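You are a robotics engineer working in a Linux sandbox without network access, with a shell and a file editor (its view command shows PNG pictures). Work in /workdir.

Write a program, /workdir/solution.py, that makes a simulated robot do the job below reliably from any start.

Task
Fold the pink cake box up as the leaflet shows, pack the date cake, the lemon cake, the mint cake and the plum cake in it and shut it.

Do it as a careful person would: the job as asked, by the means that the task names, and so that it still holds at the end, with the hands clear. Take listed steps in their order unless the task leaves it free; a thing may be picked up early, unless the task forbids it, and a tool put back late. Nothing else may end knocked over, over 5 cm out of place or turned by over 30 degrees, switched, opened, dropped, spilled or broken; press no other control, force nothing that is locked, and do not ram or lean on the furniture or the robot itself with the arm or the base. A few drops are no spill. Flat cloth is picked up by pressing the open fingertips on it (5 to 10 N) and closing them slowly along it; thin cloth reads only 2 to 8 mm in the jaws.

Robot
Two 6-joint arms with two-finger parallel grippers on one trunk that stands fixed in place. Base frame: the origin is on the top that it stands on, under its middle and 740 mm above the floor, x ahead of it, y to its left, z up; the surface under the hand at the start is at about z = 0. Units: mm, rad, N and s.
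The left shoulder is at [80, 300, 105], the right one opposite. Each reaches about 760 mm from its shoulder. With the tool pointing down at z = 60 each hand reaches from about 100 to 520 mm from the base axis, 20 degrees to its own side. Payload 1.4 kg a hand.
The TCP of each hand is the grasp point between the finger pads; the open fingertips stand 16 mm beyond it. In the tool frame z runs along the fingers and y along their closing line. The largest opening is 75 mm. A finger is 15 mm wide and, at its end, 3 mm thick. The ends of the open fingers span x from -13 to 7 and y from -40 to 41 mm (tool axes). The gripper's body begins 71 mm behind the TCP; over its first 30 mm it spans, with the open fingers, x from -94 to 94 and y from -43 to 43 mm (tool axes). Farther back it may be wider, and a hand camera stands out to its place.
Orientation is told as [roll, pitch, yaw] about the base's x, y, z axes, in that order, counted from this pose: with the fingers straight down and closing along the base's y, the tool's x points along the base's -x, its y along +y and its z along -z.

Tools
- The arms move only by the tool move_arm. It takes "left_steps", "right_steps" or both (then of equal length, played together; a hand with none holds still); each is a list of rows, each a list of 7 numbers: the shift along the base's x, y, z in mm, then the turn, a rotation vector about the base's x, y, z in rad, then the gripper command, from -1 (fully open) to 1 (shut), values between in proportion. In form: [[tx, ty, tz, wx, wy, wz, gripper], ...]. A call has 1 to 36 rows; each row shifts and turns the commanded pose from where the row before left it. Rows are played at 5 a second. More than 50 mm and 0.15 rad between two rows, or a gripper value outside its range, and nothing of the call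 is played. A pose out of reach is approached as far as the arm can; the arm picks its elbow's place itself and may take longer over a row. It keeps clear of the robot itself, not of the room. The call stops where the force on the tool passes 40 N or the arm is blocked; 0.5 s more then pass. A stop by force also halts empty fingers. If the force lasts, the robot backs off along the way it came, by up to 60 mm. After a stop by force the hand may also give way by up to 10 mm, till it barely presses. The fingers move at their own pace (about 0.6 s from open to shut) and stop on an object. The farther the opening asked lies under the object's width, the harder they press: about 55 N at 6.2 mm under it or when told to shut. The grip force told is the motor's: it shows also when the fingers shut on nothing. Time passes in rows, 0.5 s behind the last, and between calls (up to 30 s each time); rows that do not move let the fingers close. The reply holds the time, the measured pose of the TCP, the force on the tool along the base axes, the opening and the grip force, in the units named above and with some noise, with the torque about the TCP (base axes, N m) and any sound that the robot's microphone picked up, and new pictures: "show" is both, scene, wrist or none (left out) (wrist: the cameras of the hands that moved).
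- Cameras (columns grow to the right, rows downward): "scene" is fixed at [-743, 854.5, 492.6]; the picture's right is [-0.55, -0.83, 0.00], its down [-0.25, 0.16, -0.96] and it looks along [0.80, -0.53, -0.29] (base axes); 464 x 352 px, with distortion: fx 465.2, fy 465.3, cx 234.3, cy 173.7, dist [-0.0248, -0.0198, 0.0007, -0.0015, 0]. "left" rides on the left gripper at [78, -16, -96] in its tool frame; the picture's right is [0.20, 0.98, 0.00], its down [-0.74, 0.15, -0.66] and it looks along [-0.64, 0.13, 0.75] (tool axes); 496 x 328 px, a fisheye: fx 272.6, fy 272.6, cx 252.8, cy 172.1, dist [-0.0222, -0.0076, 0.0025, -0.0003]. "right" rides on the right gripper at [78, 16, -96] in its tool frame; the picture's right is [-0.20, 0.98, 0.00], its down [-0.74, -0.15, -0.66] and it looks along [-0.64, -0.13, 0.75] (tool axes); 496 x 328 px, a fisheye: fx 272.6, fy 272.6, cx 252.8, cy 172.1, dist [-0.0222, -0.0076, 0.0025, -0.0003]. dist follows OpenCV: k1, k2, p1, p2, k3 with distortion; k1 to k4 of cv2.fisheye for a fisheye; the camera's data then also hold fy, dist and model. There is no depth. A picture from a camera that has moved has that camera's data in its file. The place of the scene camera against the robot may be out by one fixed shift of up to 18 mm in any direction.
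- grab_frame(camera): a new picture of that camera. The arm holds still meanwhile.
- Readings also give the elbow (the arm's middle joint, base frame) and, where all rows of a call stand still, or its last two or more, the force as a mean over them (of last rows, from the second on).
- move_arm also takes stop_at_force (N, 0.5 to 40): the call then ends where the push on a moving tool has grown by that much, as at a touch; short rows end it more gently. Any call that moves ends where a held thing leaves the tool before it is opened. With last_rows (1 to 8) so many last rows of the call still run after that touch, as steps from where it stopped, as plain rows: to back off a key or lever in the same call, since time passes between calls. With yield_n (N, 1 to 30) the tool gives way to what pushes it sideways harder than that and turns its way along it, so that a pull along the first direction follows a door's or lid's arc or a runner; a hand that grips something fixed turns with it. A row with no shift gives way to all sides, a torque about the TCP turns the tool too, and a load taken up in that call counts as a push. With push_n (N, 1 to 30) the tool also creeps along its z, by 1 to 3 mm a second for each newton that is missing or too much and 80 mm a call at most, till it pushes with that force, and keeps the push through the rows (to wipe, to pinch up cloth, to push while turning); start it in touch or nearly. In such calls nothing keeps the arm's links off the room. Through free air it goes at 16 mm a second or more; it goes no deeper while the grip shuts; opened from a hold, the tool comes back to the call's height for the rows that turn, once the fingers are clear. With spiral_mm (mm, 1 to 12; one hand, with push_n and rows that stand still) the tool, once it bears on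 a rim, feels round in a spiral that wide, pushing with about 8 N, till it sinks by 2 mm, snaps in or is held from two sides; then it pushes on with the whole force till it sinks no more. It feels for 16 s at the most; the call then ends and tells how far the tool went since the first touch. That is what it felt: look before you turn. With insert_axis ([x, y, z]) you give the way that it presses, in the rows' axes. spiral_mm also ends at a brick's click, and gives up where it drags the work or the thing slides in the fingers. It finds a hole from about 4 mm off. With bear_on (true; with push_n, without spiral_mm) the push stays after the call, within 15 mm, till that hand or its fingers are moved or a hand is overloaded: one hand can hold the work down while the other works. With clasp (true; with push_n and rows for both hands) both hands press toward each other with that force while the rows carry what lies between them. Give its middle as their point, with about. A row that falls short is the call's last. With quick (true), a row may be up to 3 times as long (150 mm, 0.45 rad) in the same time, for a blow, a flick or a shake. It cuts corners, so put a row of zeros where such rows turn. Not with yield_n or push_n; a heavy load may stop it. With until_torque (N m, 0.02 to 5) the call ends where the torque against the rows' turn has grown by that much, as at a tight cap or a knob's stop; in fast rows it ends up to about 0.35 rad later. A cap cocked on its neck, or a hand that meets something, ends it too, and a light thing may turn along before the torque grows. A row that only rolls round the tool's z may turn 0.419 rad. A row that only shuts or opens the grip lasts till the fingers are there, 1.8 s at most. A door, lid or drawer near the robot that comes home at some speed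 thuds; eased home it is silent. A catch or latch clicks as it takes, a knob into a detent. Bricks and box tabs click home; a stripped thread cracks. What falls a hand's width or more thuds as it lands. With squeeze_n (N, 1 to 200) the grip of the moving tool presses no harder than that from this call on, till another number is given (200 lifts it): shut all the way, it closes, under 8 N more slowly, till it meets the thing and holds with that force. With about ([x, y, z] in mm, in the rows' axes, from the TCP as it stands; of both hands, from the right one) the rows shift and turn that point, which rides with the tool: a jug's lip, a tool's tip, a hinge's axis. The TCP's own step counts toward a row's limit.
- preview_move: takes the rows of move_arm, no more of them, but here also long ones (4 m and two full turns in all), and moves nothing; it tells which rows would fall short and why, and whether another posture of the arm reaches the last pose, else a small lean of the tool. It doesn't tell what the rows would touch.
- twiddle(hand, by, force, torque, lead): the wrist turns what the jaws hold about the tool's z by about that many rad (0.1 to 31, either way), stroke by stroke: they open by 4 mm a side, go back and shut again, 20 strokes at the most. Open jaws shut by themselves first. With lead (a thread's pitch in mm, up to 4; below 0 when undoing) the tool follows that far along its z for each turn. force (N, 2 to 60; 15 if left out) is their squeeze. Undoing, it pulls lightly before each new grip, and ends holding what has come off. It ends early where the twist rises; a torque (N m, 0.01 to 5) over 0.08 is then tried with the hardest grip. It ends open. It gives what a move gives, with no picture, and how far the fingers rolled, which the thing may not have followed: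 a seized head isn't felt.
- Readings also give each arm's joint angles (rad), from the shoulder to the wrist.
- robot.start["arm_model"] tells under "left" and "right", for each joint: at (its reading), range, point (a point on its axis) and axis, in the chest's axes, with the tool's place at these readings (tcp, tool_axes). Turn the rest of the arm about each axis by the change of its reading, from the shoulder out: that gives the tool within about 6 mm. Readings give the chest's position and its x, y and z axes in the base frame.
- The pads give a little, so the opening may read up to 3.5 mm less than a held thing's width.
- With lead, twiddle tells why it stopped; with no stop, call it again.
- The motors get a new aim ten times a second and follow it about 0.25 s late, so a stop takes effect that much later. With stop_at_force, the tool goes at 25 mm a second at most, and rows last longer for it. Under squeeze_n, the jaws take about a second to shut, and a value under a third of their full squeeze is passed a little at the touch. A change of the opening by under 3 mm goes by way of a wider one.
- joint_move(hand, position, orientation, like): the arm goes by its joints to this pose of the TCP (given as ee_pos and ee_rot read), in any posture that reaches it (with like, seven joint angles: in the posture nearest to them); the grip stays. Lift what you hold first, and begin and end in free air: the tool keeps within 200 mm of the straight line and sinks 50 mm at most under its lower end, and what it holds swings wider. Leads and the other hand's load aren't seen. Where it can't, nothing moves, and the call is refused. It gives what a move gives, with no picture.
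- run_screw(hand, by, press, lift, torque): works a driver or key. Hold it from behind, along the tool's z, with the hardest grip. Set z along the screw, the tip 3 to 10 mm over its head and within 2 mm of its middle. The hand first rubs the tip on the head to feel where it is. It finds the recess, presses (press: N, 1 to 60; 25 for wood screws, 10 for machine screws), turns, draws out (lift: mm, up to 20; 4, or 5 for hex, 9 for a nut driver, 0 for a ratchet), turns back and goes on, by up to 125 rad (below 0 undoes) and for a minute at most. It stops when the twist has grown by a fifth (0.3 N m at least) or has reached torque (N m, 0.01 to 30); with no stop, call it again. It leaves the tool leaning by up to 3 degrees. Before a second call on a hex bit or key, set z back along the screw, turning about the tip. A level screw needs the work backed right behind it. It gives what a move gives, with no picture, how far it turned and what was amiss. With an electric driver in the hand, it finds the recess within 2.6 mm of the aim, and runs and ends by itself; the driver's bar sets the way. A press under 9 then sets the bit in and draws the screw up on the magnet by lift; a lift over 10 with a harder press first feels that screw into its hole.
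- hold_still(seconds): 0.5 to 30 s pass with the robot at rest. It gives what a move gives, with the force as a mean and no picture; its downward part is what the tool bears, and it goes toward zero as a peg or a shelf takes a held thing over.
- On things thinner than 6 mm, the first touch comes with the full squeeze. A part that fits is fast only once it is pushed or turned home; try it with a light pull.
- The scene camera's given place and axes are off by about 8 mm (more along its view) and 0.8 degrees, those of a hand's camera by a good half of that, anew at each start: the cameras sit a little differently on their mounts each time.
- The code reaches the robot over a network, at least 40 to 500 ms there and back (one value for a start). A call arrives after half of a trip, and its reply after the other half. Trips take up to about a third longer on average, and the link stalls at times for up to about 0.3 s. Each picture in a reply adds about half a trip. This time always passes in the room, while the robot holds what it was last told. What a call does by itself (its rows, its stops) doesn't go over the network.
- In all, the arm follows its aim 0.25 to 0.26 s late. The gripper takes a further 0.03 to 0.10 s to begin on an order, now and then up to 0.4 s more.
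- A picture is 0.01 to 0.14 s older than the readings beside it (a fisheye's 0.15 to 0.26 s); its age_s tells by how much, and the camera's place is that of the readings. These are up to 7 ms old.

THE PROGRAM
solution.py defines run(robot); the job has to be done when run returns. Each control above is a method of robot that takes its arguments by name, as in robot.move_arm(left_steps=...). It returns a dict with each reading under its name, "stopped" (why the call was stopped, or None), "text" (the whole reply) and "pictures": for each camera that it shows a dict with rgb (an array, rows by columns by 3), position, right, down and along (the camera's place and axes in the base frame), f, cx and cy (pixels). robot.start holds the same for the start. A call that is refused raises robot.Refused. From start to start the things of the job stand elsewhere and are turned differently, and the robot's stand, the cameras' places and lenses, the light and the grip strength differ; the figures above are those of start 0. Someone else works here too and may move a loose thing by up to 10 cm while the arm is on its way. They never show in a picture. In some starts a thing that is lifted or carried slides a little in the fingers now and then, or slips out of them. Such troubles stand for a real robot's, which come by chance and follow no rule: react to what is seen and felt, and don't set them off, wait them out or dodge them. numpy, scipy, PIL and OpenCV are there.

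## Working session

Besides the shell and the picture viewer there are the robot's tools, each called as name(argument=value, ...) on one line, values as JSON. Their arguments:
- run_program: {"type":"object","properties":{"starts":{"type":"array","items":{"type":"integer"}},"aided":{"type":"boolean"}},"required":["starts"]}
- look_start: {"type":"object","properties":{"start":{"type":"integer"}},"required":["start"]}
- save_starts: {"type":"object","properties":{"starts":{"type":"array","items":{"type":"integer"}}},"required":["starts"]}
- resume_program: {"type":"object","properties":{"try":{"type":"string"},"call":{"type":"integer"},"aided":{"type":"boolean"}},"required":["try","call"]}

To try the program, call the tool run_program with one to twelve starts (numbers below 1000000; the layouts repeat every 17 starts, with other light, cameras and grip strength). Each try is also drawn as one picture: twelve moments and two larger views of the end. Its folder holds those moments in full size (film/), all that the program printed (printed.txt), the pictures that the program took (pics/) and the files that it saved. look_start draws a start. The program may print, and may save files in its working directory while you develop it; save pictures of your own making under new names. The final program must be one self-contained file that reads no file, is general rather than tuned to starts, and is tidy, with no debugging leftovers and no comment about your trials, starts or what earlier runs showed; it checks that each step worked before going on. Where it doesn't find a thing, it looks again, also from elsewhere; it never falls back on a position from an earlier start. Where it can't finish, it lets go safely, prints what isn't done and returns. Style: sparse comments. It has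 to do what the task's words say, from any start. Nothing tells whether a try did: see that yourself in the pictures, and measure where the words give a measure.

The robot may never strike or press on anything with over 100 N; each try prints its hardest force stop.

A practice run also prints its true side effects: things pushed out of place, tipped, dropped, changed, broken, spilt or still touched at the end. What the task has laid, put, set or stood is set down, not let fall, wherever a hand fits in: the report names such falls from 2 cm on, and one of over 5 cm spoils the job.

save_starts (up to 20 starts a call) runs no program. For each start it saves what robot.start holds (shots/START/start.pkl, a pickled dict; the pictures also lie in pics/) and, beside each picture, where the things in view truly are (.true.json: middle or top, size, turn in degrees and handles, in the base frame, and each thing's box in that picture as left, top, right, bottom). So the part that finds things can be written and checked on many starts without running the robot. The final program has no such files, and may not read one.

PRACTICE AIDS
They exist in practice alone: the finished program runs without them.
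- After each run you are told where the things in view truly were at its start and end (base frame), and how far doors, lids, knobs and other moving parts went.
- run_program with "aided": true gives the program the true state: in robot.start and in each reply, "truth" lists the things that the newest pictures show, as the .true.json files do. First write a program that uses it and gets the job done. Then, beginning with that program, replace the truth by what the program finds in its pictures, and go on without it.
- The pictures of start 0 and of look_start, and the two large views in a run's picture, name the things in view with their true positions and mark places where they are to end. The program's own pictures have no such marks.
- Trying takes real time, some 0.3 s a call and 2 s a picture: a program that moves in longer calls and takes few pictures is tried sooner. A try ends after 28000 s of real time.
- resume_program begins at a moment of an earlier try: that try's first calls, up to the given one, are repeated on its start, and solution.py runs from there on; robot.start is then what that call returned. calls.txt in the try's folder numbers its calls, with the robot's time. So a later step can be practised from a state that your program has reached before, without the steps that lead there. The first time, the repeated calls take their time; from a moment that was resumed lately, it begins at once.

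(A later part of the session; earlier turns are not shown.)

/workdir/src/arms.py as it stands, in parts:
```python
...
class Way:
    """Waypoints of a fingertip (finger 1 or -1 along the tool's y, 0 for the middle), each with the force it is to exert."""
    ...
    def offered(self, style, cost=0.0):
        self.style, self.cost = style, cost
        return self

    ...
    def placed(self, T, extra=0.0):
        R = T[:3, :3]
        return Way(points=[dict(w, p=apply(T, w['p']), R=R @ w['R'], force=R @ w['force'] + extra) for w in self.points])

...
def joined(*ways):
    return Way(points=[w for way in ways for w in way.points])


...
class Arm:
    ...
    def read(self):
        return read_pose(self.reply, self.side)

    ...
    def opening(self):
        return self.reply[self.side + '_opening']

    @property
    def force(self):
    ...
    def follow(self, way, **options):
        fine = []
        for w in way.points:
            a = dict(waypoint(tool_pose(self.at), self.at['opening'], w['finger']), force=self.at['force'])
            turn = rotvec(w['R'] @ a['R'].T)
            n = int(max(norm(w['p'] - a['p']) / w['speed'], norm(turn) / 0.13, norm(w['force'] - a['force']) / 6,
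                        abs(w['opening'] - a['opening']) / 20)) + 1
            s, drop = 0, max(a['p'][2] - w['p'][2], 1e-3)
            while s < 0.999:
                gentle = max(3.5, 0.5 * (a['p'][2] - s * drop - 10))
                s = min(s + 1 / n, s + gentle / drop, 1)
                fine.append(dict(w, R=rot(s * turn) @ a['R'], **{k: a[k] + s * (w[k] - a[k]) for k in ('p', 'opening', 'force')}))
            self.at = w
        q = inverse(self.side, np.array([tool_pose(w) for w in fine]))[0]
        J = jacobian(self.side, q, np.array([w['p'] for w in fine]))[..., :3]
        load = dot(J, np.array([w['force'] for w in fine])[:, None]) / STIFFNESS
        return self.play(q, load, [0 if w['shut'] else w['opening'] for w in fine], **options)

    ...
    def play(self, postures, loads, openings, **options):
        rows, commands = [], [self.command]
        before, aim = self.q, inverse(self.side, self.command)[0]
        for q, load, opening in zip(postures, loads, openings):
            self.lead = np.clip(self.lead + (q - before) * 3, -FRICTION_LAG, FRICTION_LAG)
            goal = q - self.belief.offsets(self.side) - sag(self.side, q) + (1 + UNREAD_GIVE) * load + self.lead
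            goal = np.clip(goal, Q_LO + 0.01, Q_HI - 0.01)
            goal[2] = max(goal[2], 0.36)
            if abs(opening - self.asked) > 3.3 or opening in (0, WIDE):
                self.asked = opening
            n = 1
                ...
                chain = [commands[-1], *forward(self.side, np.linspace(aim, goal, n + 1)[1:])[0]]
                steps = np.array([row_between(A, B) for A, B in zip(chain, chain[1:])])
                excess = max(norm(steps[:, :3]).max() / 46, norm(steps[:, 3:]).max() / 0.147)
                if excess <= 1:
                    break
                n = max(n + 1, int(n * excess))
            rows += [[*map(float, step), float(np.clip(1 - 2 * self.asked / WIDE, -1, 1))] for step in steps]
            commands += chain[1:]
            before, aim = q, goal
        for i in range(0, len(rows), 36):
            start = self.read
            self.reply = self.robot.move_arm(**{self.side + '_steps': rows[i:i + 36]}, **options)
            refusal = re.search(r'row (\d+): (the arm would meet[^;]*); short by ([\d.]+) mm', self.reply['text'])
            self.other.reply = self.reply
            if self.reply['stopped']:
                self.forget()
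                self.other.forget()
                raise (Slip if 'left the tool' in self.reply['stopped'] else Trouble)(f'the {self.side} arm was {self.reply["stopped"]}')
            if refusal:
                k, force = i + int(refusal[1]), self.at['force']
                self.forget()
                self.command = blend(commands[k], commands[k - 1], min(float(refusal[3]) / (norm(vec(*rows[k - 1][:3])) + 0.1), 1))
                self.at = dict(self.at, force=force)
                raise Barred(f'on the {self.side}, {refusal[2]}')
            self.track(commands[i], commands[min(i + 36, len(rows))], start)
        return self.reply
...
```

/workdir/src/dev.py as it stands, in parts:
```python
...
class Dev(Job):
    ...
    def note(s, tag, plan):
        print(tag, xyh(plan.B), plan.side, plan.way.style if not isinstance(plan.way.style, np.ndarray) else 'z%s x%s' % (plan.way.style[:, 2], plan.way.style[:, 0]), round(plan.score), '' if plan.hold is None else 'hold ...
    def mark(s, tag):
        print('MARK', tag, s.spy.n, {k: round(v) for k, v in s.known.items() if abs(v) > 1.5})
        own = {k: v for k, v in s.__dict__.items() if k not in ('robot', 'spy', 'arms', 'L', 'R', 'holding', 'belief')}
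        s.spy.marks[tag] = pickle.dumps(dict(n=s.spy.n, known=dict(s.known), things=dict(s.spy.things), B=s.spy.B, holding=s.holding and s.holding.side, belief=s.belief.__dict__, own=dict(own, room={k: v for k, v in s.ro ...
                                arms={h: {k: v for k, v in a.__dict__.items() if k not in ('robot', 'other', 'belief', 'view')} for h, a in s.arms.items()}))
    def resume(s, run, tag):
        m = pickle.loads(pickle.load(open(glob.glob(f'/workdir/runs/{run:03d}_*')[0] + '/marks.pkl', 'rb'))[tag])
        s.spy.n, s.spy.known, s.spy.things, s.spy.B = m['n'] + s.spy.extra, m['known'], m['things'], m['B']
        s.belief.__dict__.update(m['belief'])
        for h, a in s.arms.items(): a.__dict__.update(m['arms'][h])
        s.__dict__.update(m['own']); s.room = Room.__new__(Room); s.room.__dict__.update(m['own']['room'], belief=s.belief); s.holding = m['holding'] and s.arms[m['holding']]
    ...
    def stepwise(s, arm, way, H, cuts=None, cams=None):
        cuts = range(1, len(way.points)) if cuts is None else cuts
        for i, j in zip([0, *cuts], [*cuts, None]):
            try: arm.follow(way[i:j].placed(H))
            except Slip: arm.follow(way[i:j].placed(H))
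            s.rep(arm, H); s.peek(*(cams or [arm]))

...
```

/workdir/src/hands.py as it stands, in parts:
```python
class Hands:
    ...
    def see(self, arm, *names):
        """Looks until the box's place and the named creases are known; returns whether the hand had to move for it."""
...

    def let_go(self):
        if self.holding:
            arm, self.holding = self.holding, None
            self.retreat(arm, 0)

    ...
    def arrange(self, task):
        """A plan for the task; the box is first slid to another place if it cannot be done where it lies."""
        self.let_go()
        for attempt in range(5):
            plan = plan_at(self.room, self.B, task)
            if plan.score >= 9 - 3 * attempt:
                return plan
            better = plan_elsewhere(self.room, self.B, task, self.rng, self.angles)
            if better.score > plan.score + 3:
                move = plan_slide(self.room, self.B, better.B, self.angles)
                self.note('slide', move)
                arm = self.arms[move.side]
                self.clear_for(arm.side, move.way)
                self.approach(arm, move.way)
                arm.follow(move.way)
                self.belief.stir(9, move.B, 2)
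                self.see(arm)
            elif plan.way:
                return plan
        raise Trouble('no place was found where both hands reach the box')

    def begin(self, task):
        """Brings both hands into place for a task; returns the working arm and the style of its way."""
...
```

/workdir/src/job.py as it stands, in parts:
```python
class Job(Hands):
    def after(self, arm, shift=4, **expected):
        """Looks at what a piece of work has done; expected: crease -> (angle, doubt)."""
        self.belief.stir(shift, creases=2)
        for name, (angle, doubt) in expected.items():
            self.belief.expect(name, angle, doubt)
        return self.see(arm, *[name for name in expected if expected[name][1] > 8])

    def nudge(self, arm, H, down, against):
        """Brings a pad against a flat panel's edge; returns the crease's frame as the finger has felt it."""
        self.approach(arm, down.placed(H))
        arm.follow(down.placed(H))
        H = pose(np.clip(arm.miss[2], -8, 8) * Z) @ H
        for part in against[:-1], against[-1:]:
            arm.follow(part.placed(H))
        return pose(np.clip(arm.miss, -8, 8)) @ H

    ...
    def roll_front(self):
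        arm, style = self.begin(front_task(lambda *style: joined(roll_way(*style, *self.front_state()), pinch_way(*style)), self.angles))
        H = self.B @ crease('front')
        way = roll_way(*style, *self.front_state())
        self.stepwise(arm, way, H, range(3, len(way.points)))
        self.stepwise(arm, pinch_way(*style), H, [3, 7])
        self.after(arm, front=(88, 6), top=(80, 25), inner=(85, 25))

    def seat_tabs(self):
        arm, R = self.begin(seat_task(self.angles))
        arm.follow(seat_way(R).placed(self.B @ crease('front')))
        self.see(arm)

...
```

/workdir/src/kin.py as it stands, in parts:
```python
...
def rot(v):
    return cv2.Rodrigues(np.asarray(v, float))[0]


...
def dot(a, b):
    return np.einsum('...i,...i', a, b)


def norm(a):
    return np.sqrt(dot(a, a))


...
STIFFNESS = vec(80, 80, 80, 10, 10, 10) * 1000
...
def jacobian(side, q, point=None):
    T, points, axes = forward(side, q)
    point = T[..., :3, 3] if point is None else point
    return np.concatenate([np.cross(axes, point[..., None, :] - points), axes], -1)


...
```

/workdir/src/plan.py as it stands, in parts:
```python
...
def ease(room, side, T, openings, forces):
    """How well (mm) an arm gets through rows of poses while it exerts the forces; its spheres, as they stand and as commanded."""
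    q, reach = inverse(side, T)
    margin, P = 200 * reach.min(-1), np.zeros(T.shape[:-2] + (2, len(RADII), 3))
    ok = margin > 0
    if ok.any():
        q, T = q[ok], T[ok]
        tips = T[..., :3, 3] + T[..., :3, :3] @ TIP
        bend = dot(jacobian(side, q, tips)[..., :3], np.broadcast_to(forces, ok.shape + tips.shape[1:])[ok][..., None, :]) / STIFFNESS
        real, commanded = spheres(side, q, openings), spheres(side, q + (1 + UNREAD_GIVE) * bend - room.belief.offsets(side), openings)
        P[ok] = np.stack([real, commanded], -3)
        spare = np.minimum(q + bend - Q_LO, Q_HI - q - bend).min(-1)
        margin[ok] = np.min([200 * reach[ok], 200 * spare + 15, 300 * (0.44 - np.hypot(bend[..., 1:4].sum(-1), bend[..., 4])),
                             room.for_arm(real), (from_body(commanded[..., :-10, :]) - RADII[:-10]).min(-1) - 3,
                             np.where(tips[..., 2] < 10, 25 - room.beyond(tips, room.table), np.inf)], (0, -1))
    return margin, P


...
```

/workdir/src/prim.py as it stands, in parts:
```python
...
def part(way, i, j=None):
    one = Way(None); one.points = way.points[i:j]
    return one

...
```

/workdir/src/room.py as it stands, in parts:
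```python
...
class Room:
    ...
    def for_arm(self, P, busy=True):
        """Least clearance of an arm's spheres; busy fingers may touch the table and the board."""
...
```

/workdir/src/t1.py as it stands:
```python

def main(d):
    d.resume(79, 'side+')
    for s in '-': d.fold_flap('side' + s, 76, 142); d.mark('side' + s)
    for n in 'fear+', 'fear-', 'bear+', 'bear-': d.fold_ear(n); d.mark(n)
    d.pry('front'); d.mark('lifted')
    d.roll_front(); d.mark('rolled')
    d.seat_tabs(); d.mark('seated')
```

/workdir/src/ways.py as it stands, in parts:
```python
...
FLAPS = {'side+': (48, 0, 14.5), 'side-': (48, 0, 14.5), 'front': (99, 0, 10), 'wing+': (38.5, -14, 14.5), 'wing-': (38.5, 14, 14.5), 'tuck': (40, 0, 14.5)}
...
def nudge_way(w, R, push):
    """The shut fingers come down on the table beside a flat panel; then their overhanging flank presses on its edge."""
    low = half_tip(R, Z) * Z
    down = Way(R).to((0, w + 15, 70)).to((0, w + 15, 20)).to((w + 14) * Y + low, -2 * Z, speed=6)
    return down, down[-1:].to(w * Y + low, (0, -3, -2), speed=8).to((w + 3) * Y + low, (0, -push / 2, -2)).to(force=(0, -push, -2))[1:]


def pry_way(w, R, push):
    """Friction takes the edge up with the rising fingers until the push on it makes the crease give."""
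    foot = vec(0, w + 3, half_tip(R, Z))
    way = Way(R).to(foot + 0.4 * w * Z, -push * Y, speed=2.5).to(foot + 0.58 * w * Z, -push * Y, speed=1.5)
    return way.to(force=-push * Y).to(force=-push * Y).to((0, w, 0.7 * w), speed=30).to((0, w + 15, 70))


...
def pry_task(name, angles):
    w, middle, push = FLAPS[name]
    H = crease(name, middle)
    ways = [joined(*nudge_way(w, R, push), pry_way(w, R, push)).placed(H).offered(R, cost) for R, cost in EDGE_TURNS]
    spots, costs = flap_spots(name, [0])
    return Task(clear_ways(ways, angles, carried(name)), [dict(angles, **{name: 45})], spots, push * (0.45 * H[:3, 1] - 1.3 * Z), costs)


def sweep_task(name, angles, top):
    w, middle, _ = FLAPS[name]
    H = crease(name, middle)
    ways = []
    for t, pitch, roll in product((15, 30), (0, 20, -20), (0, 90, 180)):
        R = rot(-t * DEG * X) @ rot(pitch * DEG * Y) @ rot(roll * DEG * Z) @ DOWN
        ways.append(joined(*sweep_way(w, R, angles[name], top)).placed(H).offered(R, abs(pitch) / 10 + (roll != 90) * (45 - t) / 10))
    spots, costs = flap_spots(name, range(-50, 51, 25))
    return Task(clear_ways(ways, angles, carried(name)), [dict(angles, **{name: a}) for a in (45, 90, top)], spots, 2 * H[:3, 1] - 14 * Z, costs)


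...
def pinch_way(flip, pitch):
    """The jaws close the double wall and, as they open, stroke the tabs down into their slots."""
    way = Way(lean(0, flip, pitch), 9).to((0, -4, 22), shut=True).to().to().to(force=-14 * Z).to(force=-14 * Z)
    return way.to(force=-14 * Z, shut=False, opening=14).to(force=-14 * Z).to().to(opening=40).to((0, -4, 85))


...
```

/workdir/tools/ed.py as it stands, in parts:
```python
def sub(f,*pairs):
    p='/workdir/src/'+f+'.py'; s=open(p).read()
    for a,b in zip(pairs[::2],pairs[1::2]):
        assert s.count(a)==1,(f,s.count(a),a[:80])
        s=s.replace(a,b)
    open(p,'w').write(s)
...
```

```bash
cd /workdir && cat src/see.py src/cam.py; cat tools/b.sh tools/p.sh tools/o.sh tools/ed.py
```

```text
NAMES = list(PANELS)
CARRIES = np.eye(len(NAMES), dtype=bool)
for _k, _name in enumerate(NAMES[1:], 1):
    CARRIES[:, _k] |= CARRIES[:, NAMES.index(PANELS[_name][0])]
BORDERS = np.array([np.resize(ConvexHull(outline).equations, (8, 3)) for *_, outline in PANELS.values()])
HINGE_POINTS = np.array([(*point, CARD / 2, 1) for _, point, _, _ in PANELS.values()])
HINGE_AXES = np.array([(out[1], -out[0], 0, 0) for _, _, out, _ in PANELS.values()], float)


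def outline_samples(step=7):
    """Points along the panels' outlines: panel, place, outward direction and the panel that joins there (-1 at a cut edge)."""
    rows = []
    for k, (*_, outline) in enumerate(PANELS.values()):
        hull = ConvexHull(outline)
        for (a, b), normal in zip(hull.points[hull.simplices], hull.equations[:, :2]):
            n = int(norm(b - a) / step) + 1
            for p in a + (np.arange(n)[:, None] + 0.5) / n * (b - a):
                gaps = (BORDERS @ vec(*p + 0.5 * normal, 1)).max(-1)
                tab = 4 * (p[0] > 185 and 29 < abs(p[1]) < 61)
                rows.append((k, (p[0] + tab, p[1], 0), (*normal, 0), gaps.argmin() if gaps.min() < 0 else -1))
    return [np.array(column) for column in zip(*rows)]


OWNER, SPOT, OUTWARD, JOINED = outline_samples()


def crossings(frames, eye, points, margin):
    """For each panel, how far (mm) behind each point the line of sight passes through it; nan if it does not."""
    R, origin = frames[:, :3, :3], frames[:, None, :3, 3]
    c, d = (eye - origin) @ R, (points - eye) @ R
    t = (CARD / 2 - c[..., 2]) / (d[..., 2] + 1e-9)
    slant = np.minimum(np.abs((d[..., :2] / (d[..., 2:] + 1e-9)) @ BORDERS[..., :2].transpose(0, 2, 1)), 12)
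    gap = (c + t[..., None] * d)[..., :2] @ BORDERS[..., :2].transpose(0, 2, 1) + BORDERS[:, None, :, 2] - margin * slant
    return np.where((gap.max(-1) < margin) & (t > 0), (t - 1) * norm(points - eye), np.nan)


class Edges:
    """The outline points that a camera at pose C can see."""

    def __init__(self, sight, C, B, angles):
        self.frames = B @ np.array(list(panel_frames(angles).values())[1:])
        R, origin, eye, cut = self.frames[OWNER, :3, :3], self.frames[OWNER, :3, 3], C[:3, 3], JOINED < 0
        up, out = R[:, :, 2], dot(R, OUTWARD[:, None])
        inner = (dot(eye - origin, up) > CARD / 2)[:, None]
        p = dot(R, SPOT[:, None]) + origin + inner * CARD * (up - ~cut[:, None] * out / 2)
        across = (1 - 2 * inner) * CARD * up
        uv, ahead, beyond, under = sight.view.project(np.array([p, p + np.cross(up, out), p + out, p + across]), C)
        normal, bare = (ahead - uv)[:, ::-1] * (1, -1), cut & (dot(eye - p, out) > 0) & (p[:, 2] > 7)
        normal *= (np.sign(dot(normal, np.where(bare[:, None], under, beyond) - uv)) / (norm(normal) + 1e-9))[:, None]
        broad, strip = dot(normal, beyond - uv) > 0.12, bare & (dot(normal, under - uv) > 1.8)
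        fold = dot(up, self.frames[JOINED, :3, 2]) < 0.8
        keep = np.flatnonzero(sight.shows(uv, norm(p - eye)) & (broad | strip) & (cut | fold))
        other = np.arange(len(NAMES))[:, None] != OWNER
        keep = keep[~((crossings(self.frames, eye, (p - 2.5 * out * ~strip[:, None])[keep], 1.2) < -0.5) & other[:, keep]).any(0)]
        past = p + np.where(strip[:, None], 1.7 * across, 3.5 * out)
        backed = ((crossings(self.frames, eye, past[keep], 0.8) > -9) & other[:, keep]).any(0)
        near, far = backed | broad[keep], keep[backed & strip[keep]]
        self.sure = np.r_[(~backed | strip[keep])[near], strip[far]]
        near = keep[near]
        self.owner, self.weight = OWNER[np.r_[near, far]], np.minimum(norm(ahead - uv), 1)[np.r_[near, far]]
        self.p, self.uv, self.normal = np.r_[p[near], (p + across)[far]], np.r_[uv[near], under[far]], np.r_[normal[near], -normal[far]]


# A finger's outline in the tool's frame, y counted from its pad: the edges that the camera sees, then its root and rail
FINGER = np.array([(5.8, 0, 16), (6.6, 2.6, 16), (6.6, 7.4, -11.3), (6.8, 22.2, -47), (-59.7, 2.9, -45), (-4, -0.7, 16), (7, 24, -59), (-70, 24, -60), (-70, 2, -60)])
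RAIL = np.array([(-27, y, -63) for y in range(-90, 91, 30)] + [(-27, y, -110) for y in range(90, -91, -30)], float)


def finger_outlines(opening):
    return [(FINGER + Y * opening / 2) * (1, f, 1) for f in (1, -1)]


def camera_seat(views, mount):
    """Where a hand's camera truly sits, told by its open fingers, and how plainly they show."""
    grey = cv2.GaussianBlur(np.mean([view.rgb.mean(-1) for view in views], 0).astype(np.float32), (0, 0), 0.8)
    lines = [(F[k], F[k + 1], f, n) for F, f in zip(finger_outlines(WIDE), (1, -1)) for k, n in ((0, 3), (1, 9), (2, 8), (4, 8))]
    p = np.vstack([np.linspace(a, b, n + 2)[1:-1] for a, b, _, n in lines])
    along = np.vstack([np.tile(f * unit(b - a), (n, 1)) for a, b, f, n in lines])
    normal = (views[0].project(p + along, mount) - views[0].project(p, mount))[:, ::-1] * (1, -1)

    def contrast(x, width):
        uv = views[0].project(p + x[:, None, :3] + np.cross(x[:, None, 3:], p), mount)
        outer, inner = (sample(grey, uv + s * (1.5 + 5 * width) * normal / norm(normal)[:, None]) for s in (1, -1))
        return np.tanh((outer - inner) / grey.mean() * 1.5).mean(-1) - 15 * dot(x[:, 3:], x[:, 3:])

    x, plain = climb(contrast, np.zeros(6), (5, 4, 7, 0.006, 0.006, 0.006), 10, 2000, 30)
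    return inv(pose(x[:3], rot(x[3:]))) @ mount, plain


class Sight:
    """A hand camera's picture made ready for finding things: its pinkness, and how far it sees past the robot."""

    def __init__(self, view, side, q, seat, opening, balls):
        self.view, self.side, self.q, self.seat = view, side, q, seat
        self.rgb = cv2.GaussianBlur(view.rgb.astype(np.float32), (0, 0), 1.0)
        self.pink = np.log(self.rgb + 6) @ np.float32([1, -1.6, 0.6])
        rays = view.rays(np.stack(np.meshgrid(np.arange(2, view.w + 2, 4), np.arange(2, view.h + 2, 4)), -1))
        ahead = rays @ balls[:, :3].T
        hit = (ahead > 0) & (dot(balls[:, :3], balls[:, :3]) - ahead ** 2 < (balls[:, 3] + 3) ** 2)
        self.range = np.where(hit, ahead - balls[:, 3], 1e4).min(-1).astype(np.float32)
        for points in *finger_outlines(opening), RAIL:
            hull = cv2.convexHull(np.round(view.project(points, seat) / 4 - 0.5).astype(np.int32))
            cv2.polylines(cv2.fillConvexPoly(self.range, hull, 0), [hull], True, 0, 2)

    def shows(self, uv, distance):
        u, v = np.moveaxis(np.clip(uv, 0, (self.view.w - 1, self.view.h - 1)).astype(int) // 4, -1, 0)
        return self.view.inside(uv, 4) & (self.range[v, u] > distance)

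    def offsets(self, edges, reach):
        """How far along its normal each outline point finds its edge, and how plain (0 to 1) that is."""
        steps = np.arange(-reach - 3, reach + 4.0)
        line = edges.uv[:, None] + steps[:, None] * edges.normal[:, None]
        aside = edges.normal[:, None, ::-1] * (1.5, -1.5)
        level = sum(sample(self.pink, line + s * aside) for s in (-1, 0, 1)) / 3
        drop = (level[:, :-4] + level[:, 1:-3] - level[:, 3:-1] - level[:, 4:]) / 2
        drop = np.where(edges.sure[:, None], drop, np.abs(drop))
        peak = (drop[:, 1:-1] >= np.maximum(drop[:, :-2], drop[:, 2:])) & self.shows(line[:, 3:-3], 1)
        plain = peak * np.clip((drop[:, 1:-1] - 0.04) / 0.08, 0, 1)
        i, k = np.arange(len(line)), ((plain + peak * drop[:, 1:-1]) / (1 + (steps[3:-3] / reach) ** 2)).argmax(1)
        a, b, c = drop[i, k], drop[i, k + 1], drop[i, k + 2]
        return steps[k + 3] + np.clip(0.5 * (c - a) / np.maximum(2 * b - a - c, 1e-4), -1, 1), plain[i, k]


CREASES = slice(3, 2 + len(NAMES))
JOINTS = {side: slice(CREASES.stop + 12 * i, CREASES.stop + 12 * (i + 1)) for i, side in enumerate(SIGN)}
FOUND = 0.62
JOINT_OFFSET, JOINT_PLAY = vec(0.7, 1.4, 1.4, 2.2, 1.8, 1.8), vec(0.2, 0.12, 0.15, 0.25, 0.25, 0.3)


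class Belief:
    """A Kalman filter over the box's place, its creases' angles and each arm's lasting and passing joint offsets (mm, degrees)."""

    def __init__(self):
        self.x = np.zeros(JOINTS['right'].stop)
        self.P = np.diag(np.r_[40, 40, 10, np.full(len(NAMES) - 1, 0.3), np.tile(np.r_[JOINT_OFFSET, JOINT_PLAY], 2)] ** 2)
        self.postures, self.fixed = dict.fromkeys(SIGN, np.zeros(6)), set(NAMES)

    @staticmethod
    def box(x):
        return flat(x[0], x[1], x[2] * DEG), dict(zip(NAMES, np.r_[0, x[CREASES]]))

    def offsets(self, side, x=None):
        return (self.x if x is None else x)[JOINTS[side]].reshape(2, 6).sum(0) * DEG

    def doubt(self, name):
        return np.sqrt(np.diag(self.P)[2 + NAMES.index(name)])

    def expect(self, name, angle, doubt):
        (self.fixed.add if doubt < 1 else self.fixed.discard)(name)
        k = 2 + NAMES.index(name)
        self.P[k] = self.P[:, k] = 0
        self.x[k], self.P[k, k] = angle, doubt ** 2

    def stir(self, shift, B=None, creases=0.0):
        self.P[:3, :3] += np.diag(vec(shift, shift, shift / 3) ** 2)
        self.P[CREASES, CREASES] += np.diag([(creases * (name not in self.fixed)) ** 2 for name in NAMES[1:]])
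        if B is not None:
            self.x[:3] = B[0, 3], B[1, 3], heading(B) / DEG

    def touch(self, side, q, tip, height):
        """A fingertip that was believed at tip is known to be at this height."""
        self.moved(side, q)
        J = np.zeros(len(self.x))
        J[JOINTS[side]] = np.tile(jacobian(side, q, tip)[:, 2] * DEG, 2)
        gain = self.P @ J / (J @ self.P @ J + 0.5)
        self.x, self.P = self.x + gain * (height - tip[2]), self.P - np.outer(gain, J @ self.P)

    def moved(self, side, q):
        play = np.arange(len(self.x))[JOINTS[side]][6:]
        fade = np.ones(len(self.x))
        fade[play] = 0.7 * np.exp(-norm(q - self.postures[side]))
        self.x, self.P, self.postures[side] = self.x * fade, self.P * fade * fade[:, None], q
        self.P[play, play] += (1 - fade[play] ** 2) * JOINT_PLAY ** 2

    def slopes(self, sight, x):
        """The edges in view, and how they move across the picture with each part of the state."""
        T, points, axes = forward(sight.side, sight.q + self.offsets(sight.side, x))
        edges = Edges(sight, T @ sight.seat, *self.box(x))
        slope = dot(sight.view.project(edges.p + 0.1 * np.eye(3)[:, None], T @ sight.seat) - edges.uv, edges.normal).T / 0.1
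        points = np.vstack([dot(edges.frames, HINGE_POINTS[:, None])[:, :3], points])
        axes = np.vstack([Z, dot(edges.frames, HINGE_AXES[:, None])[1:, :3], -axes])
        swing = (np.cross(edges.p, slope) @ axes.T + slope @ np.cross(points, axes).T) * DEG
        J = np.zeros((len(slope), len(x)))
        J[:, :CREASES.stop] = np.hstack([slope[:, :2], swing[:, :-6] * CARRIES.T[edges.owner]])
        J[:, JOINTS[sight.side]] = np.tile(swing[:, -6:], 2)
        return edges, J

    def haze(self, sight, names, P=None):
        """The doubt about the hand's place over the box and about the named creases; under 1 is good enough."""
        P = self.P if P is None else P
        tip, J = apply(forward(sight.side, sight.q)[0], TIP), np.zeros((3, len(self.x)))
        J[:, :3] = -np.column_stack([X, Y, np.cross(Z, tip - self.x[:3]) * DEG])
        J[:, JOINTS[sight.side]] = np.tile(jacobian(sight.side, sight.q, tip)[:, :3].T * DEG, 2)
        return np.sqrt(max([np.trace(J @ P @ J.T) / 16] + [np.diag(P)[2 + NAMES.index(name)] / 16 for name in names]))

    def promise(self, sight, names):
        edges, J = self.slopes(sight, self.x)
        return self.haze(sight, names, np.linalg.inv(np.linalg.inv(self.P) + J.T @ (J * 0.2 * (edges.weight * edges.sure)[:, None])))

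    def refine(self, sight, x, firmness, reaches):
        """Gauss-Newton from x: the state, its information, its score and the share of the sure outline that was found."""
        for reach in reaches:
            edges, J = self.slopes(sight, x)
            if len(J) < 4 or x[CREASES].max() > 140:
                return x, firmness, -99.0, 0.0
            miss, plain = sight.offsets(edges, reach)
            step = np.zeros(len(x))
            for scale in reach, reach / 2, reach / 3:
                w = plain * edges.weight * np.where(edges.sure, 0.5, 0.12) / (1 + ((miss - J @ step) / max(scale, 1.5)) ** 2) ** 2
                H = J.T @ (J * w[:, None]) + firmness
                step = np.linalg.solve(H, J.T @ (w * miss) - firmness @ (x - self.x))
            x = x + step
        found = plain * np.exp(-0.5 * (miss / 1.5) ** 2)
        score = np.where(edges.sure, 1.7 * found - 0.7, 0.6 * found - 0.15) @ edges.weight - (x - self.x) @ firmness @ (x - self.x) / 3
        return x, H, score, (found * edges.sure) @ edges.weight / (edges.sure @ edges.weight + 4)

    def update(self, sight):
        """Fits the box to a picture from many starts; returns the share of its outline that was found."""
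        self.moved(sight.side, sight.q)
        firmness, doubt, rng = np.linalg.inv(self.P), np.sqrt(np.diag(self.P)), np.random.default_rng(0)
        fits = [self.refine(sight, self.x, firmness, (20, 10, 5, 3))]
        for _ in range(1 + (doubt[CREASES].max() > 5)):
            starts = np.tile(max(fits, key=lambda fit: fit[2])[0], (int(min(4 + doubt[0] ** 2 / 12, 150)), 1))
            starts[:, :3] = self.x[:3] + rng.normal(size=(len(starts), 3)) * (doubt[:3] + (3, 3, 1))
            fits += [self.refine(sight, x, firmness, (30, 20, 10, 5, 3)) for x in starts]
            for k in np.flatnonzero(doubt[CREASES] > 5) + CREASES.start:
                best = max(fits, key=lambda fit: fit[2])[0]
                for angle in np.arange(max(self.x[k] - 3 * doubt[k], min(self.x[k] - 10, 0)), min(self.x[k] + 3 * doubt[k], 130), 9):
                    fits.append(self.refine(sight, np.r_[best[:k], angle, best[k + 1:]], firmness, (10, 5, 3)))
        scores = np.array([fit[2] for fit in fits])
        x, H, _, share = self.refine(sight, fits[scores.argmax()][0], firmness, (3, 3))
        if share >= FOUND:
            rivals = np.average([(fit[0] - x) ** 2 for fit in fits], 0, np.exp((scores - scores.max()) / 1.2))
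            self.x, self.P = x, np.linalg.inv(H) + np.diag(rivals * (np.arange(len(x)) < CREASES.stop))
        self.share = share
        return share


class View:
    """One picture with its lens and the camera's place as read."""

    def __init__(self, pic):
        self.rgb = np.asarray(pic['rgb'])
        self.h, self.w = self.rgb.shape[:2]
        self.f = vec(pic['f'], pic.get('fy', pic['f']))
        self.c = vec(pic['cx'], pic['cy'])
        self.fisheye = pic.get('model') == 'fisheye'
        self.k = np.array(pic.get('dist', np.zeros(5)), float)
        u, _, vt = np.linalg.svd(np.column_stack([pic['right'], pic['down'], pic['along']]))
        self.T = pose(pic['position'], u @ vt)

    def _bend(self, x, y):
        k, r2 = self.k, x * x + y * y
        gain = 1 + r2 * (k[0] + r2 * (k[1] + r2 * k[4]))
        return (x * gain + 2 * k[2] * x * y + k[3] * (r2 + 2 * x * x),
                y * gain + k[2] * (r2 + 2 * y * y) + 2 * k[3] * x * y)

    def _gain(self, angle):
        k, a2 = self.k, angle * angle
        return 1 + a2 * (k[0] + a2 * (k[1] + a2 * (k[2] + a2 * k[3])))

    def pixels(self, p):
        """Pixels of points given in the camera's frame; far outside the picture where unseen."""
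        x, y, z = np.moveaxis(np.asarray(p, float), -1, 0)
        r = np.hypot(x, y) + 1e-9
        angle = np.arctan2(r, z)
        if self.fisheye:
            s = angle * self._gain(angle) / r
            uv = np.stack([x * s, y * s], -1)
        else:
            z = np.maximum(z, 1e-3)
            uv = np.stack(self._bend(x / z, y / z), -1)
        return np.where((angle < (1.5 if self.fisheye else 0.95))[..., None], uv * self.f + self.c, -1e4)

    def project(self, p, T=None):
        return self.pixels(apply(inv(self.T if T is None else T), p))

    def rays(self, uv):
        u, v = np.moveaxis((np.asarray(uv, float) - self.c) / self.f, -1, 0)
        if self.fisheye:
            angle = r = np.hypot(u, v) + 1e-9
            for _ in range(5):
                angle = r / self._gain(angle)
            return np.stack([u / r * np.sin(angle), v / r * np.sin(angle), np.cos(angle)], -1)
        x, y = u, v
        for _ in range(5):
            bx, by = self._bend(x, y)
            x, y = x + u - bx, y + v - by
        d = np.stack([x, y, np.ones_like(x)], -1)
        return d / np.linalg.norm(d, axis=-1, keepdims=True)

    def on_level(self, uv, z, T=None):
        T = self.T if T is None else T
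        d = self.rays(uv) @ T[:3, :3].T
        return T[:3, 3] + d * ((z - T[2, 3]) / np.minimum(d[..., 2:], -1e-3))

    def inside(self, uv, rim=2):
        return (uv[..., 0] > rim) & (uv[..., 0] < self.w - 1 - rim) & (uv[..., 1] > rim) & (uv[..., 1] < self.h - 1 - rim)


def sample(image, uv):
    grid = np.asarray(uv, np.float32)
    out = cv2.remap(image, grid.reshape(len(grid), -1, 2), None, cv2.INTER_LINEAR)
    return out.reshape(grid.shape[:-1] + image.shape[2:])
#!/bin/bash
cd /workdir; cat $(for f in $(cat src/LIB) dev "$@"; do echo src/$f.py; done) > solution.py; python3 -m py_compile solution.py
#!/bin/bash
# printed output of all starts of the last run (or run $R), filtered by grep pattern $1
cd /workdir; n=${R:-$(ls -d runs/* | sort -V | tail -1 | sed 's/runs.//;s/_.*//')}; date +%H:%M
for d in runs/${n}_start${S:-*}; do echo "## $d"; grep -v '^ *$' $d/printed.txt | grep -E "${1:-.}" | cut -c1-${W:-150} | tail -${N:-60}; done
#!/bin/bash
# print output of last run, montage of pictures
cd /workdir; R=$(ls -d runs/* | sort -V | tail -1); echo $R; date +%H:%M; cut -c1-${W:-190} $R/printed.txt | grep -v '^ *$' | tail -${N:-70}
python3 tools/mont.py view/a.png ${1:-4} ${2:-1} $(ls $R/pics/*.png | grep -v /000_ | tail -${3:-16}) 
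def sub(f,*pairs):
    p='/workdir/src/'+f+'.py'; s=open(p).read()
    for a,b in zip(pairs[::2],pairs[1::2]):
        assert s.count(a)==1,(f,s.count(a),a[:80])
        s=s.replace(a,b)
    open(p,'w').write(s)
def cut(f,a,b,new):
    """replace from a up to (not including) b; b None: to the end"""
    p='/workdir/src/'+f+'.py'; s=open(p).read()
    assert s.count(a)==1,(f,s.count(a),a)
    i=s.index(a); j=len(s) if b is None else s.index(b,i+1)
    open(p,'w').write(s[:i]+new+s[j:])
def add(f,new): open('/workdir/src/'+f+'.py','a').write(new)
```

```bash
cd /workdir && python3 - <<'E'
exec(open('tools/ed.py').read())
sub('plan',"""        bend = dot(jacobian(side, q, tips)[..., :3], np.broadcast_to(forces, ok.shape + tips.shape[1:])[ok][..., None, :]) / STIFFNESS
""","""        J = jacobian(side, q, tips)[..., :3]
        bend = dot(J, np.broadcast_to(forces, ok.shape + tips.shape[1:])[ok][..., None, :]) / STIFFNESS
""","""                             room.for_arm(real), (from_body""","""                             3 * (98 - norm((J * bend[..., None]).sum(-2))), room.for_arm(real), (from_body""")
sub('ways',"""    ways = [joined(*nudge_way(w, R, push), pry_way(w, R, push)).placed(H).offered(R, cost) for R, cost in EDGE_TURNS]
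""","""    ways = [joined(*nudge_way(w, R, share * push), pry_way(w, R, share * push)).placed(H).offered((R, share * push), cost + 30 * (1 - share))
            for R, cost in EDGE_TURNS for share in (1, 0.85)]
""")
sub('job',"""        w, middle, push = FLAPS[name]
        arm, R = self.begin(pry_task""","""        w, middle, _ = FLAPS[name]
        arm, (R, push) = self.begin(pry_task""","""        for part in against[:-1], against[-1:]:
            arm.follow(part.placed(H))
""","""        arm.follow(against.placed(H))
""")
E
tools/b.sh t1
```

```text
(no output)
```

resume_program(try="079_start1", call=44, aided=true)

```text
start 1: the program ran to its end; ended at 505 s after 143 calls; force stops 0; side effects: cake box front is still touched; cake box inner is still touched; cake box lid is still touched; picture: runs/081_start1/film.png
truly, at the start (base frame, mm): pink cake box middle [316.0, 192.0, 2.0], turned 103.0 degrees; date cake middle [674.0, 112.0, 20.0], turned 104.0 degrees; pink cake box inside top [314.0, 192.0, 3.0], turned 103.0 degrees; lemon cake middle [659.0, 201.0, 20.0], turned 100.0 degrees; mint cake middle [570.0, 185.0, 20.0], turned 104.0 degrees; plum cake middle [585.0, 97.0, 20.0], turned 92.0 degrees; pink cake box right front ear middle [402.0, 320.0, 2.0], turned to -0.0 degrees (shut 90.0, open 0.0); pink cake box front wall middle [424.0, 217.0, 2.0], turned to -0.0 degrees (shut 90.0, open 0.0); pink cake box wall top middle [451.0, 223.0, 2.0], turned to -0.0 degrees (shut 90.0, open 0.0); pink cake box inner wall middle [477.0, 230.0, 2.0], turned to 0.0 degrees (shut 90.0, open 0.0); pink cake box right side middle [292.0, 295.0, 2.0], turned to 0.0 degrees (shut 90.0, open 0.0); pink cake box left front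 ear middle [449.0, 115.0, 2.0], turned to -0.0 degrees (shut 90.0, open 0.0); pink cake box right back ear middle [185.0, 270.0, 2.0], turned to 0.0 degrees (shut 90.0, open 0.0); pink cake box left side middle [340.0, 89.0, 2.0], turned to 0.0 degrees (shut 90.0, open 0.0); cake box leaflet middle [601.0, -169.0, 133.0], turned 166.0 degrees; pink cake box back wall middle [208.0, 167.0, 2.0], turned to -0.0 degrees (shut 90.0, open 0.0)
truly, at the end (base frame, mm): pink cake box middle [279.0, 180.0, 2.0], turned 132.0 degrees; date cake middle [674.0, 112.0, 20.0], turned 104.0 degrees; pink cake box inside top [278.0, 179.0, 3.0], turned 132.0 degrees; lemon cake middle [659.0, 201.0, 20.0], turned 100.0 degrees; mint cake middle [570.0, 185.0, 20.0], turned 104.0 degrees; plum cake middle [585.0, 97.0, 20.0], turned 92.0 degrees; pink cake box wall top middle [342.0, 236.0, 49.0], turned to 97.2 degrees (shut 90.0, open 0.0); pink cake box inner wall middle [330.0, 226.0, 28.0], turned to 53.6 degrees (shut 90.0, open 0.0); pink cake box front wall middle [344.0, 238.0, 26.0], turned to 89.1 degrees (shut 90.0, open 0.0); pink cake box lid middle [117.0, 37.0, 2.0], turned to 0.0 degrees (shut 90.0, open 0.0); pink cake box right front ear middle [307.0, 275.0, 26.0], turned to 89.6 degrees (shut 90.0, open 0.0); pink cake box left front ear middle [376.0, 197.0, 26.0], turned to 89.6 degrees (shut 90.0, open 0.0); pink cake box left lid wing middle [178.0, -37.0, 2.0], turned to 1.0 degrees (shut 90.0, open 0.0); pink cake box back wall middle [196.0, 107.0, 2.0], turned to -0.0 degrees (shut 90.0, open 0.0); pink cake box right side middle [225.0, 241.0, 26.0], turned to 90.0 degrees (shut 90.0, open 0.0); pink cake box left side middle [333.0, 119.0, 26.0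], turned to 90.0 degrees (shut 90.0, open 0.0)
truly, parts that move: pink cake box right front ear turns from 90 (shut) to 0 (open) degrees: -0 at the start, -0.2 to 151.4 on the way, 89.6 at the end; pink cake box front wall turns from 90 (shut) to 0 (open) degrees: -0 at the start, -0 to 92.7 on the way, 89.1 at the end; pink cake box wall top turns from 90 (shut) to 0 (open) degrees: -0 at the start, -1.3 to 97.2 on the way, 97.2 at the end; pink cake box inner wall turns from 90 (shut) to 0 (open) degrees: 0 at the start, -0.9 to 53.6 on the way, 53.6 at the end; pink cake box right side turns from 90 (shut) to 0 (open) degrees: 0 at the start, 0 to 90 on the way, 90 at the end; pink cake box left front ear turns from 90 (shut) to 0 (open) degrees: -0 at the start, -2.1 to 146.5 on the way, 89.6 at the end; pink cake box right back ear turns from 90 (shut) to 0 (open) degrees: 0 at the start, -0.3 to 163.3 on the way, 95.3 at the end; pink cake box left side turns from 90 (shut) to 0 (open) degrees: 0 at the start, 0 to 135.4 on the way, 90 at the end
```

```bash
cd /workdir && N=90 tools/p.sh
```

```text
02:59
## runs/081_start1
   #58 see r 0.87 h0.9 (317,194,13) d(-2,-2,-0.5) fear+ -0(-6~8) bear+ -0(-6~8) side- 14(-1~2)
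   #62 see r 0.81 h1.0 (317,193,13) d(-4,-1,-0.7) fear+ -0(-6~8) bear+ -0(-6~9) side- 49(-0~2)
plan (314,192,12) right z[ 0.  -0.5 -0.9] x[ 1. -0.  0.] 24 hold [-0.  23.5  3. ] [ 0.1 -0.4 -0.9]
   #68 see r 0.86 h1.0 (317,193,13) d(-2,-1,-1.0) bear+ -0(-6~9)
   #75 truth side-:135, bear-:-2, fear-:-2
   #77 see r 0.88 h0.8 (317,193,13) d(-0,-0,-0.7) bear+ -0(-6~9) side- 79(-1~0)
MARK side- 77 {'side+': 82, 'side-': 79}
plan (317,193,12) left (1, np.float64(-1.7652458719545097), 125) 20 hold [-196.3  -55.5    3. ] [ 0.   0.2 -1. ]
   #83 see l 0.74 h0.4 (317,193,13) d(1,1,-0.8)
   #86 truth fear+:128, lid:2, side+:85, back:-2
   #88 see l 0.84 h0.3 (317,193,13) d(-1,-1,0.7) fear+ 69(+1~1) bear- -1(-5~6)
plan (316,192,14) left (0, np.float64(91.93165328520557), 150) 23 hold [-196.3  -55.5    3. ] [ 0.   0.2 -1. ]
   #92 see l 0.81 h0.3 (317,193,13) d(1,-1,-0.0)
   #95 truth box (317,193,13) tilt 2, fear+:151, side+:83, lid:7, front:2, back:-9
   #97 see l 0.79 h0.3 (317,193,13) d(-0,-1,-0.6) fear+ 89(+1~1)
MARK fear+ 97 {'fear+': 89, 'side+': 82, 'side-': 79}
slide (308,200,41) left None 25 
   #102 see l 0.55 h4.1 (311,200,41) d(-2,2,-0.3)
   #104 see l 0.89 h0.2 (311,200,41) d(-1,2,-0.5)
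plan (309,201,41) left (1, np.float64(9.881218244586815), 150) 24 hold [-275.   -55.5    3. ] [ 0.1  0.2 -1. ]
   #108 see l 0.66 h0.3 (311,200,41) d(-0,1,-0.5)
   #111 truth box (309,201,41), fear-:146, side-:84
   #113 see l 0.85 h0.3 (309,201,41) d(-2,2,0.4) fear- 86(+0~1)
MARK fear- 113 {'fear+': 89, 'side+': 82, 'fear-': 86, 'side-': 80}
slide (323,168,43) left None 25 
   #117 see l 0.54 h4.1 (326,171,44) d(-4,0,-0.6)
   #119 see l 0.71 h0.3 (326,171,44) d(-2,3,-0.2)
plan (322,171,44) left (0, np.float64(10.330009301109722), 160) 21 hold [-275.   -55.5    3. ] [-0.2  0.3 -0.9]
   #123 see l 0.80 h0.3 (326,171,44) d(-1,6,-0.2)
   #126 truth box (325,172,44) tilt 2, bear+:163, side+:85, lid:3, back:-1
   #128 see l 0.85 h0.2 (325,172,44) d(-2,3,-0.4) bear+ 96(+1~1)
MARK bear+ 128 {'fear+': 89, 'side+': 82, 'fear-': 85, 'bear+': 96, 'side-': 79}
plan (322,173,44) left (0, np.float64(-2.1053094481940184), 160) 25 hold [-235.7  -18.5    3. ] [ 0.3 -0.1 -0.9]
   #134 see l 0.69 h0.3 (325,172,44) d(-3,-3,-0.8)
   #138 truth box (338,161,40) tilt 1, bear-:148, side-:86, back:0
   #140 see l 0.82 h0.3 (338,161,40) d(-1,4,0.3) bear- 88(+2~1)
MARK bear- 140 {'fear+': 89, 'side+': 82, 'fear-': 85, 'bear+': 95, 'side-': 80, 'bear-': 88}
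plan (334,163,40) left (array([[-1. ,  0. ,  0. ],
       [ 0. ,  1. ,  0.1],
       [ 0. ,  0.1, -1. ]]), 10) 25 hold [-18.5  -0.    3. ] [ 0.2  0.4 -0.9]
   #146 see l 0.76 h0.3 (338,161,40) d(0,5,-0.4)
   #150 see l 0.76 h0.9 (338,162,40) d(2,6,-0.5) front 4(-1~2) top -1(+1~4)
   #154 see l 0.74 h0.8 (338,162,40) d(2,6,-0.6) front 6(-1~2) top -0(+1~3)
   #158 see l 0.74 h0.8 (339,162,40) d(3,8,-1.1) front 9(-1~2) top 0(+2~3)
MARK lifted 158 {'fear+': 89, 'front': 9, 'side+': 82, 'fear-': 85, 'bear+': 95, 'side-': 80, 'bear-': 88}
slide (281,179,41) left None 25 
   #163 see l 0.70 h0.4 (279,180,42) d(3,1,-0.8)
plan (280,183,41) left (0, -15) 24 hold [-199.   -15.8    3. ] [ 0.1  0.2 -1. ]
   #167 see l 0.72 h0.7 (279,180,42) d(1,5,-1.2)
   #168  tip [ 1.  72.7 70.6] err [ 1.  13.6  1.6] F [ 0. -7. -3.] o 50.0 g 0.0
   #169 truth inner:11, top:12, front:34
   #170  tip [ 1.5 43.2 84.4] err [1.5 8.5 3.5] F [ 1. -5. -3.] o 50.2 g 0.1
   #171 truth inner:14, top:35, front:40
   #172  tip [ 1.1  7.6 85.6] err [ 1.1 -2.5 -0.3] F [-0. -3. -3.] o 50.4 g 0.1
   #173 truth inner:9, top:30, front:70
   #174  tip [  0.3 -12.3  81.9] err [ 0.3 -2.8 -2.5] F [-0. -3. -1.] o 50.3 g 0.0
   #175 truth inner:6, top:25, front:88, fear-:90
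   #176  tip [  0.4 -20.7  77.8] err [ 0.4  0.3 -0. ] F [-1. -5. -4.] o 50.4 g 0.1
   #177 truth inner:9, top:31, front:91, fear+:97, fear-:96
   #178  tip [  0.7 -31.4  66.3] err [ 0.7 -7.4 -1.1] F [-2. -5. -6.] o 50.3 g 0.1
   #179 truth top:52, inner:12, front:93, fear+:108, fear-:105
   #180  tip [  0.7 -33.7  61.2] err [  0.7 -13.7   1.8] F [ -1.  -2. -10.] o 50.6 g 0.9
   #181 truth top:59, inner:17, fear-:107
   #182  tip [ -0.5 -27.   47.1] err [ -0.5 -10.   -4.3] F [-2.  3. -8.] o 50.9 g 2.7
   #183 truth top:91, inner:20, front:83, fear+:96, fear-:94
   #184  tip [  0.4 -22.1  38.8] err [ 0.4 -4.1 10.4] F [ 1.  0. -6.] o 21.4 g 2.6
   #185 truth top:94, inner:46, front:89, fear+:90, fear-:90, side+:90
   #186 stopped in row 2 (left hand): the held thing left the tool; the commanded pose is now the measured one
   #187 stopped in row 3 (left hand): the held thing left the tool; the commanded pose is now the measured one
 row 2 (left hand): the held thing left the tool; the commanded pose is now the measured one
During handling of the above exception, another exception occurred:
Traceback (most recent call last):
  File "solution.py", line 1661, in run
    try: main(d)
         ~~~~^^^
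  File "solution.py", line 1671, in main
    d.roll_front(); d.mark('rolled')
    ~~~~~~~~~~~~^^
  File "solution.py", line 1545, in roll_front
    self.stepwise(arm, way, H, range(3, len(way.points)))
    ~~~~~~~~~~~~~^^^^^^^^^^^^^^^^^^^^^^^^^^^^^^^^^^^^^^^^
  File "solution.py", line 1650, in stepwise
    except Slip: arm.follow(way[i:j].placed(H))
                 ~~~~~~~~~~^^^^^^^^^^^^^^^^^^^^
  File "solution.py", line 439, in follow
    return self.play(q, load, [0 if w['shut'] else w['opening'] for w in fine], **options)
           ~~~~~~~~~^^^^^^^^^^^^^^^^^^^^^^^^^^^^^^^^^^^^^^^^^^^^^^^^^^^^^^^^^^^^^^^^^^^^^^
  File "solution.py", line 488, in play
    raise (Slip if 'left the tool' in self.reply['stopped'] else Trouble)(f'the {self.side} arm was {self.reply["stopped"]}')
<run_path>.Slip: the left arm was stopped in row 3 (left hand): the held thing left the tool; the commanded pose is now the measured one
```

```bash
cd /workdir && python3 - <<'E'
exec(open('tools/ed.py').read())
sub('arms',"""        fine = []
        for w in way.points:
""","""        fine = []
        for index, w in enumerate(way.points):
""","fine.append(dict(w, R=rot(s * turn) @ a['R'], ","fine.append(dict(w, index=index, R=rot(s * turn) @ a['R'], ",
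"""        return self.play(q, load, [0 if w['shut'] else w['opening'] for w in fine], **options)
""","""        try:
            self.play(q, load, [0 if w['shut'] else w['opening'] for w in fine], **options)
        finally:
            self.rest = way[fine[self.reached]['index']:]
""","        rows, commands = [], [self.command]\n","        rows, commands, ends = [], [self.command], []\n",
"""            before, aim = q, goal
""","""            before, aim, self.reached = q, goal, len(ends)
            ends.append(len(rows))
""","""            if self.reply['stopped']:
""","""            if self.reply['stopped']:
                row = re.search(r'row (\\d+)', self.reply['stopped'])
                self.reached = np.searchsorted(ends, i + int(row[1] if row else 1))
""","""start)
        return self.reply
""","""start)
""")
sub('hands',"""    def let_go(self):
""","""    def insist(self, arm, way, **options):
        \"\"\"Follows a way to its end, although card that yields in the jaws counts as lost and stops both arms.\"\"\"
        press = Way(points=[arm.other.at])
        for _ in range(8):
            try:
                return arm.follow(way, **options)
            except Slip:
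                way = arm.rest
                if self.holding:
                    arm.other.follow(press)

    def let_go(self):
""")
sub('job',"""        self.stepwise(arm, way, H, range(3, len(way.points)))
        self.stepwise(arm, pinch_way(*style), H, [3, 7])
""","""        arm.follow(way[:-4].placed(H), squeeze_n=200)
        self.mark('over')
        self.insist(arm, joined(way[-4:], pinch_way(*style)).placed(H))
""","""        self.see(arm)

    def raise_back""","""        self.after(arm, top=(90, 10), inner=(90, 10))

    def raise_back""")
sub('dev',"""plan.way.style if not isinstance(plan.way.style, np.ndarray) else 'z%s x%s' % (plan.way.style[:, 2], plan.way.style[:, 0]),""","""*['z%s x%s' % (v[:, 2], v[:, 0]) if isinstance(v, np.ndarray) and v.ndim == 2 else '%.0f' % v if isinstance(v, float) else v for v in (plan.way.style if isinstance(plan.way.style, tuple) else [plan.way.style])],""")
open('src/t1.py','w').write('''
def main(d):
    d.resume(81, 'lifted')
    d.roll_front(); d.mark('rolled')
    d.seat_tabs(); d.mark('seated')
''')
E
tools/b.sh t1; sed -n 157,160p runs/081_start1/calls.txt | cut -c1-150
```

```text
157 449.0 s move_arm
158 449.8 s grab_frame
159 452.4 s move_arm
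160 458.4 s move_arm
```

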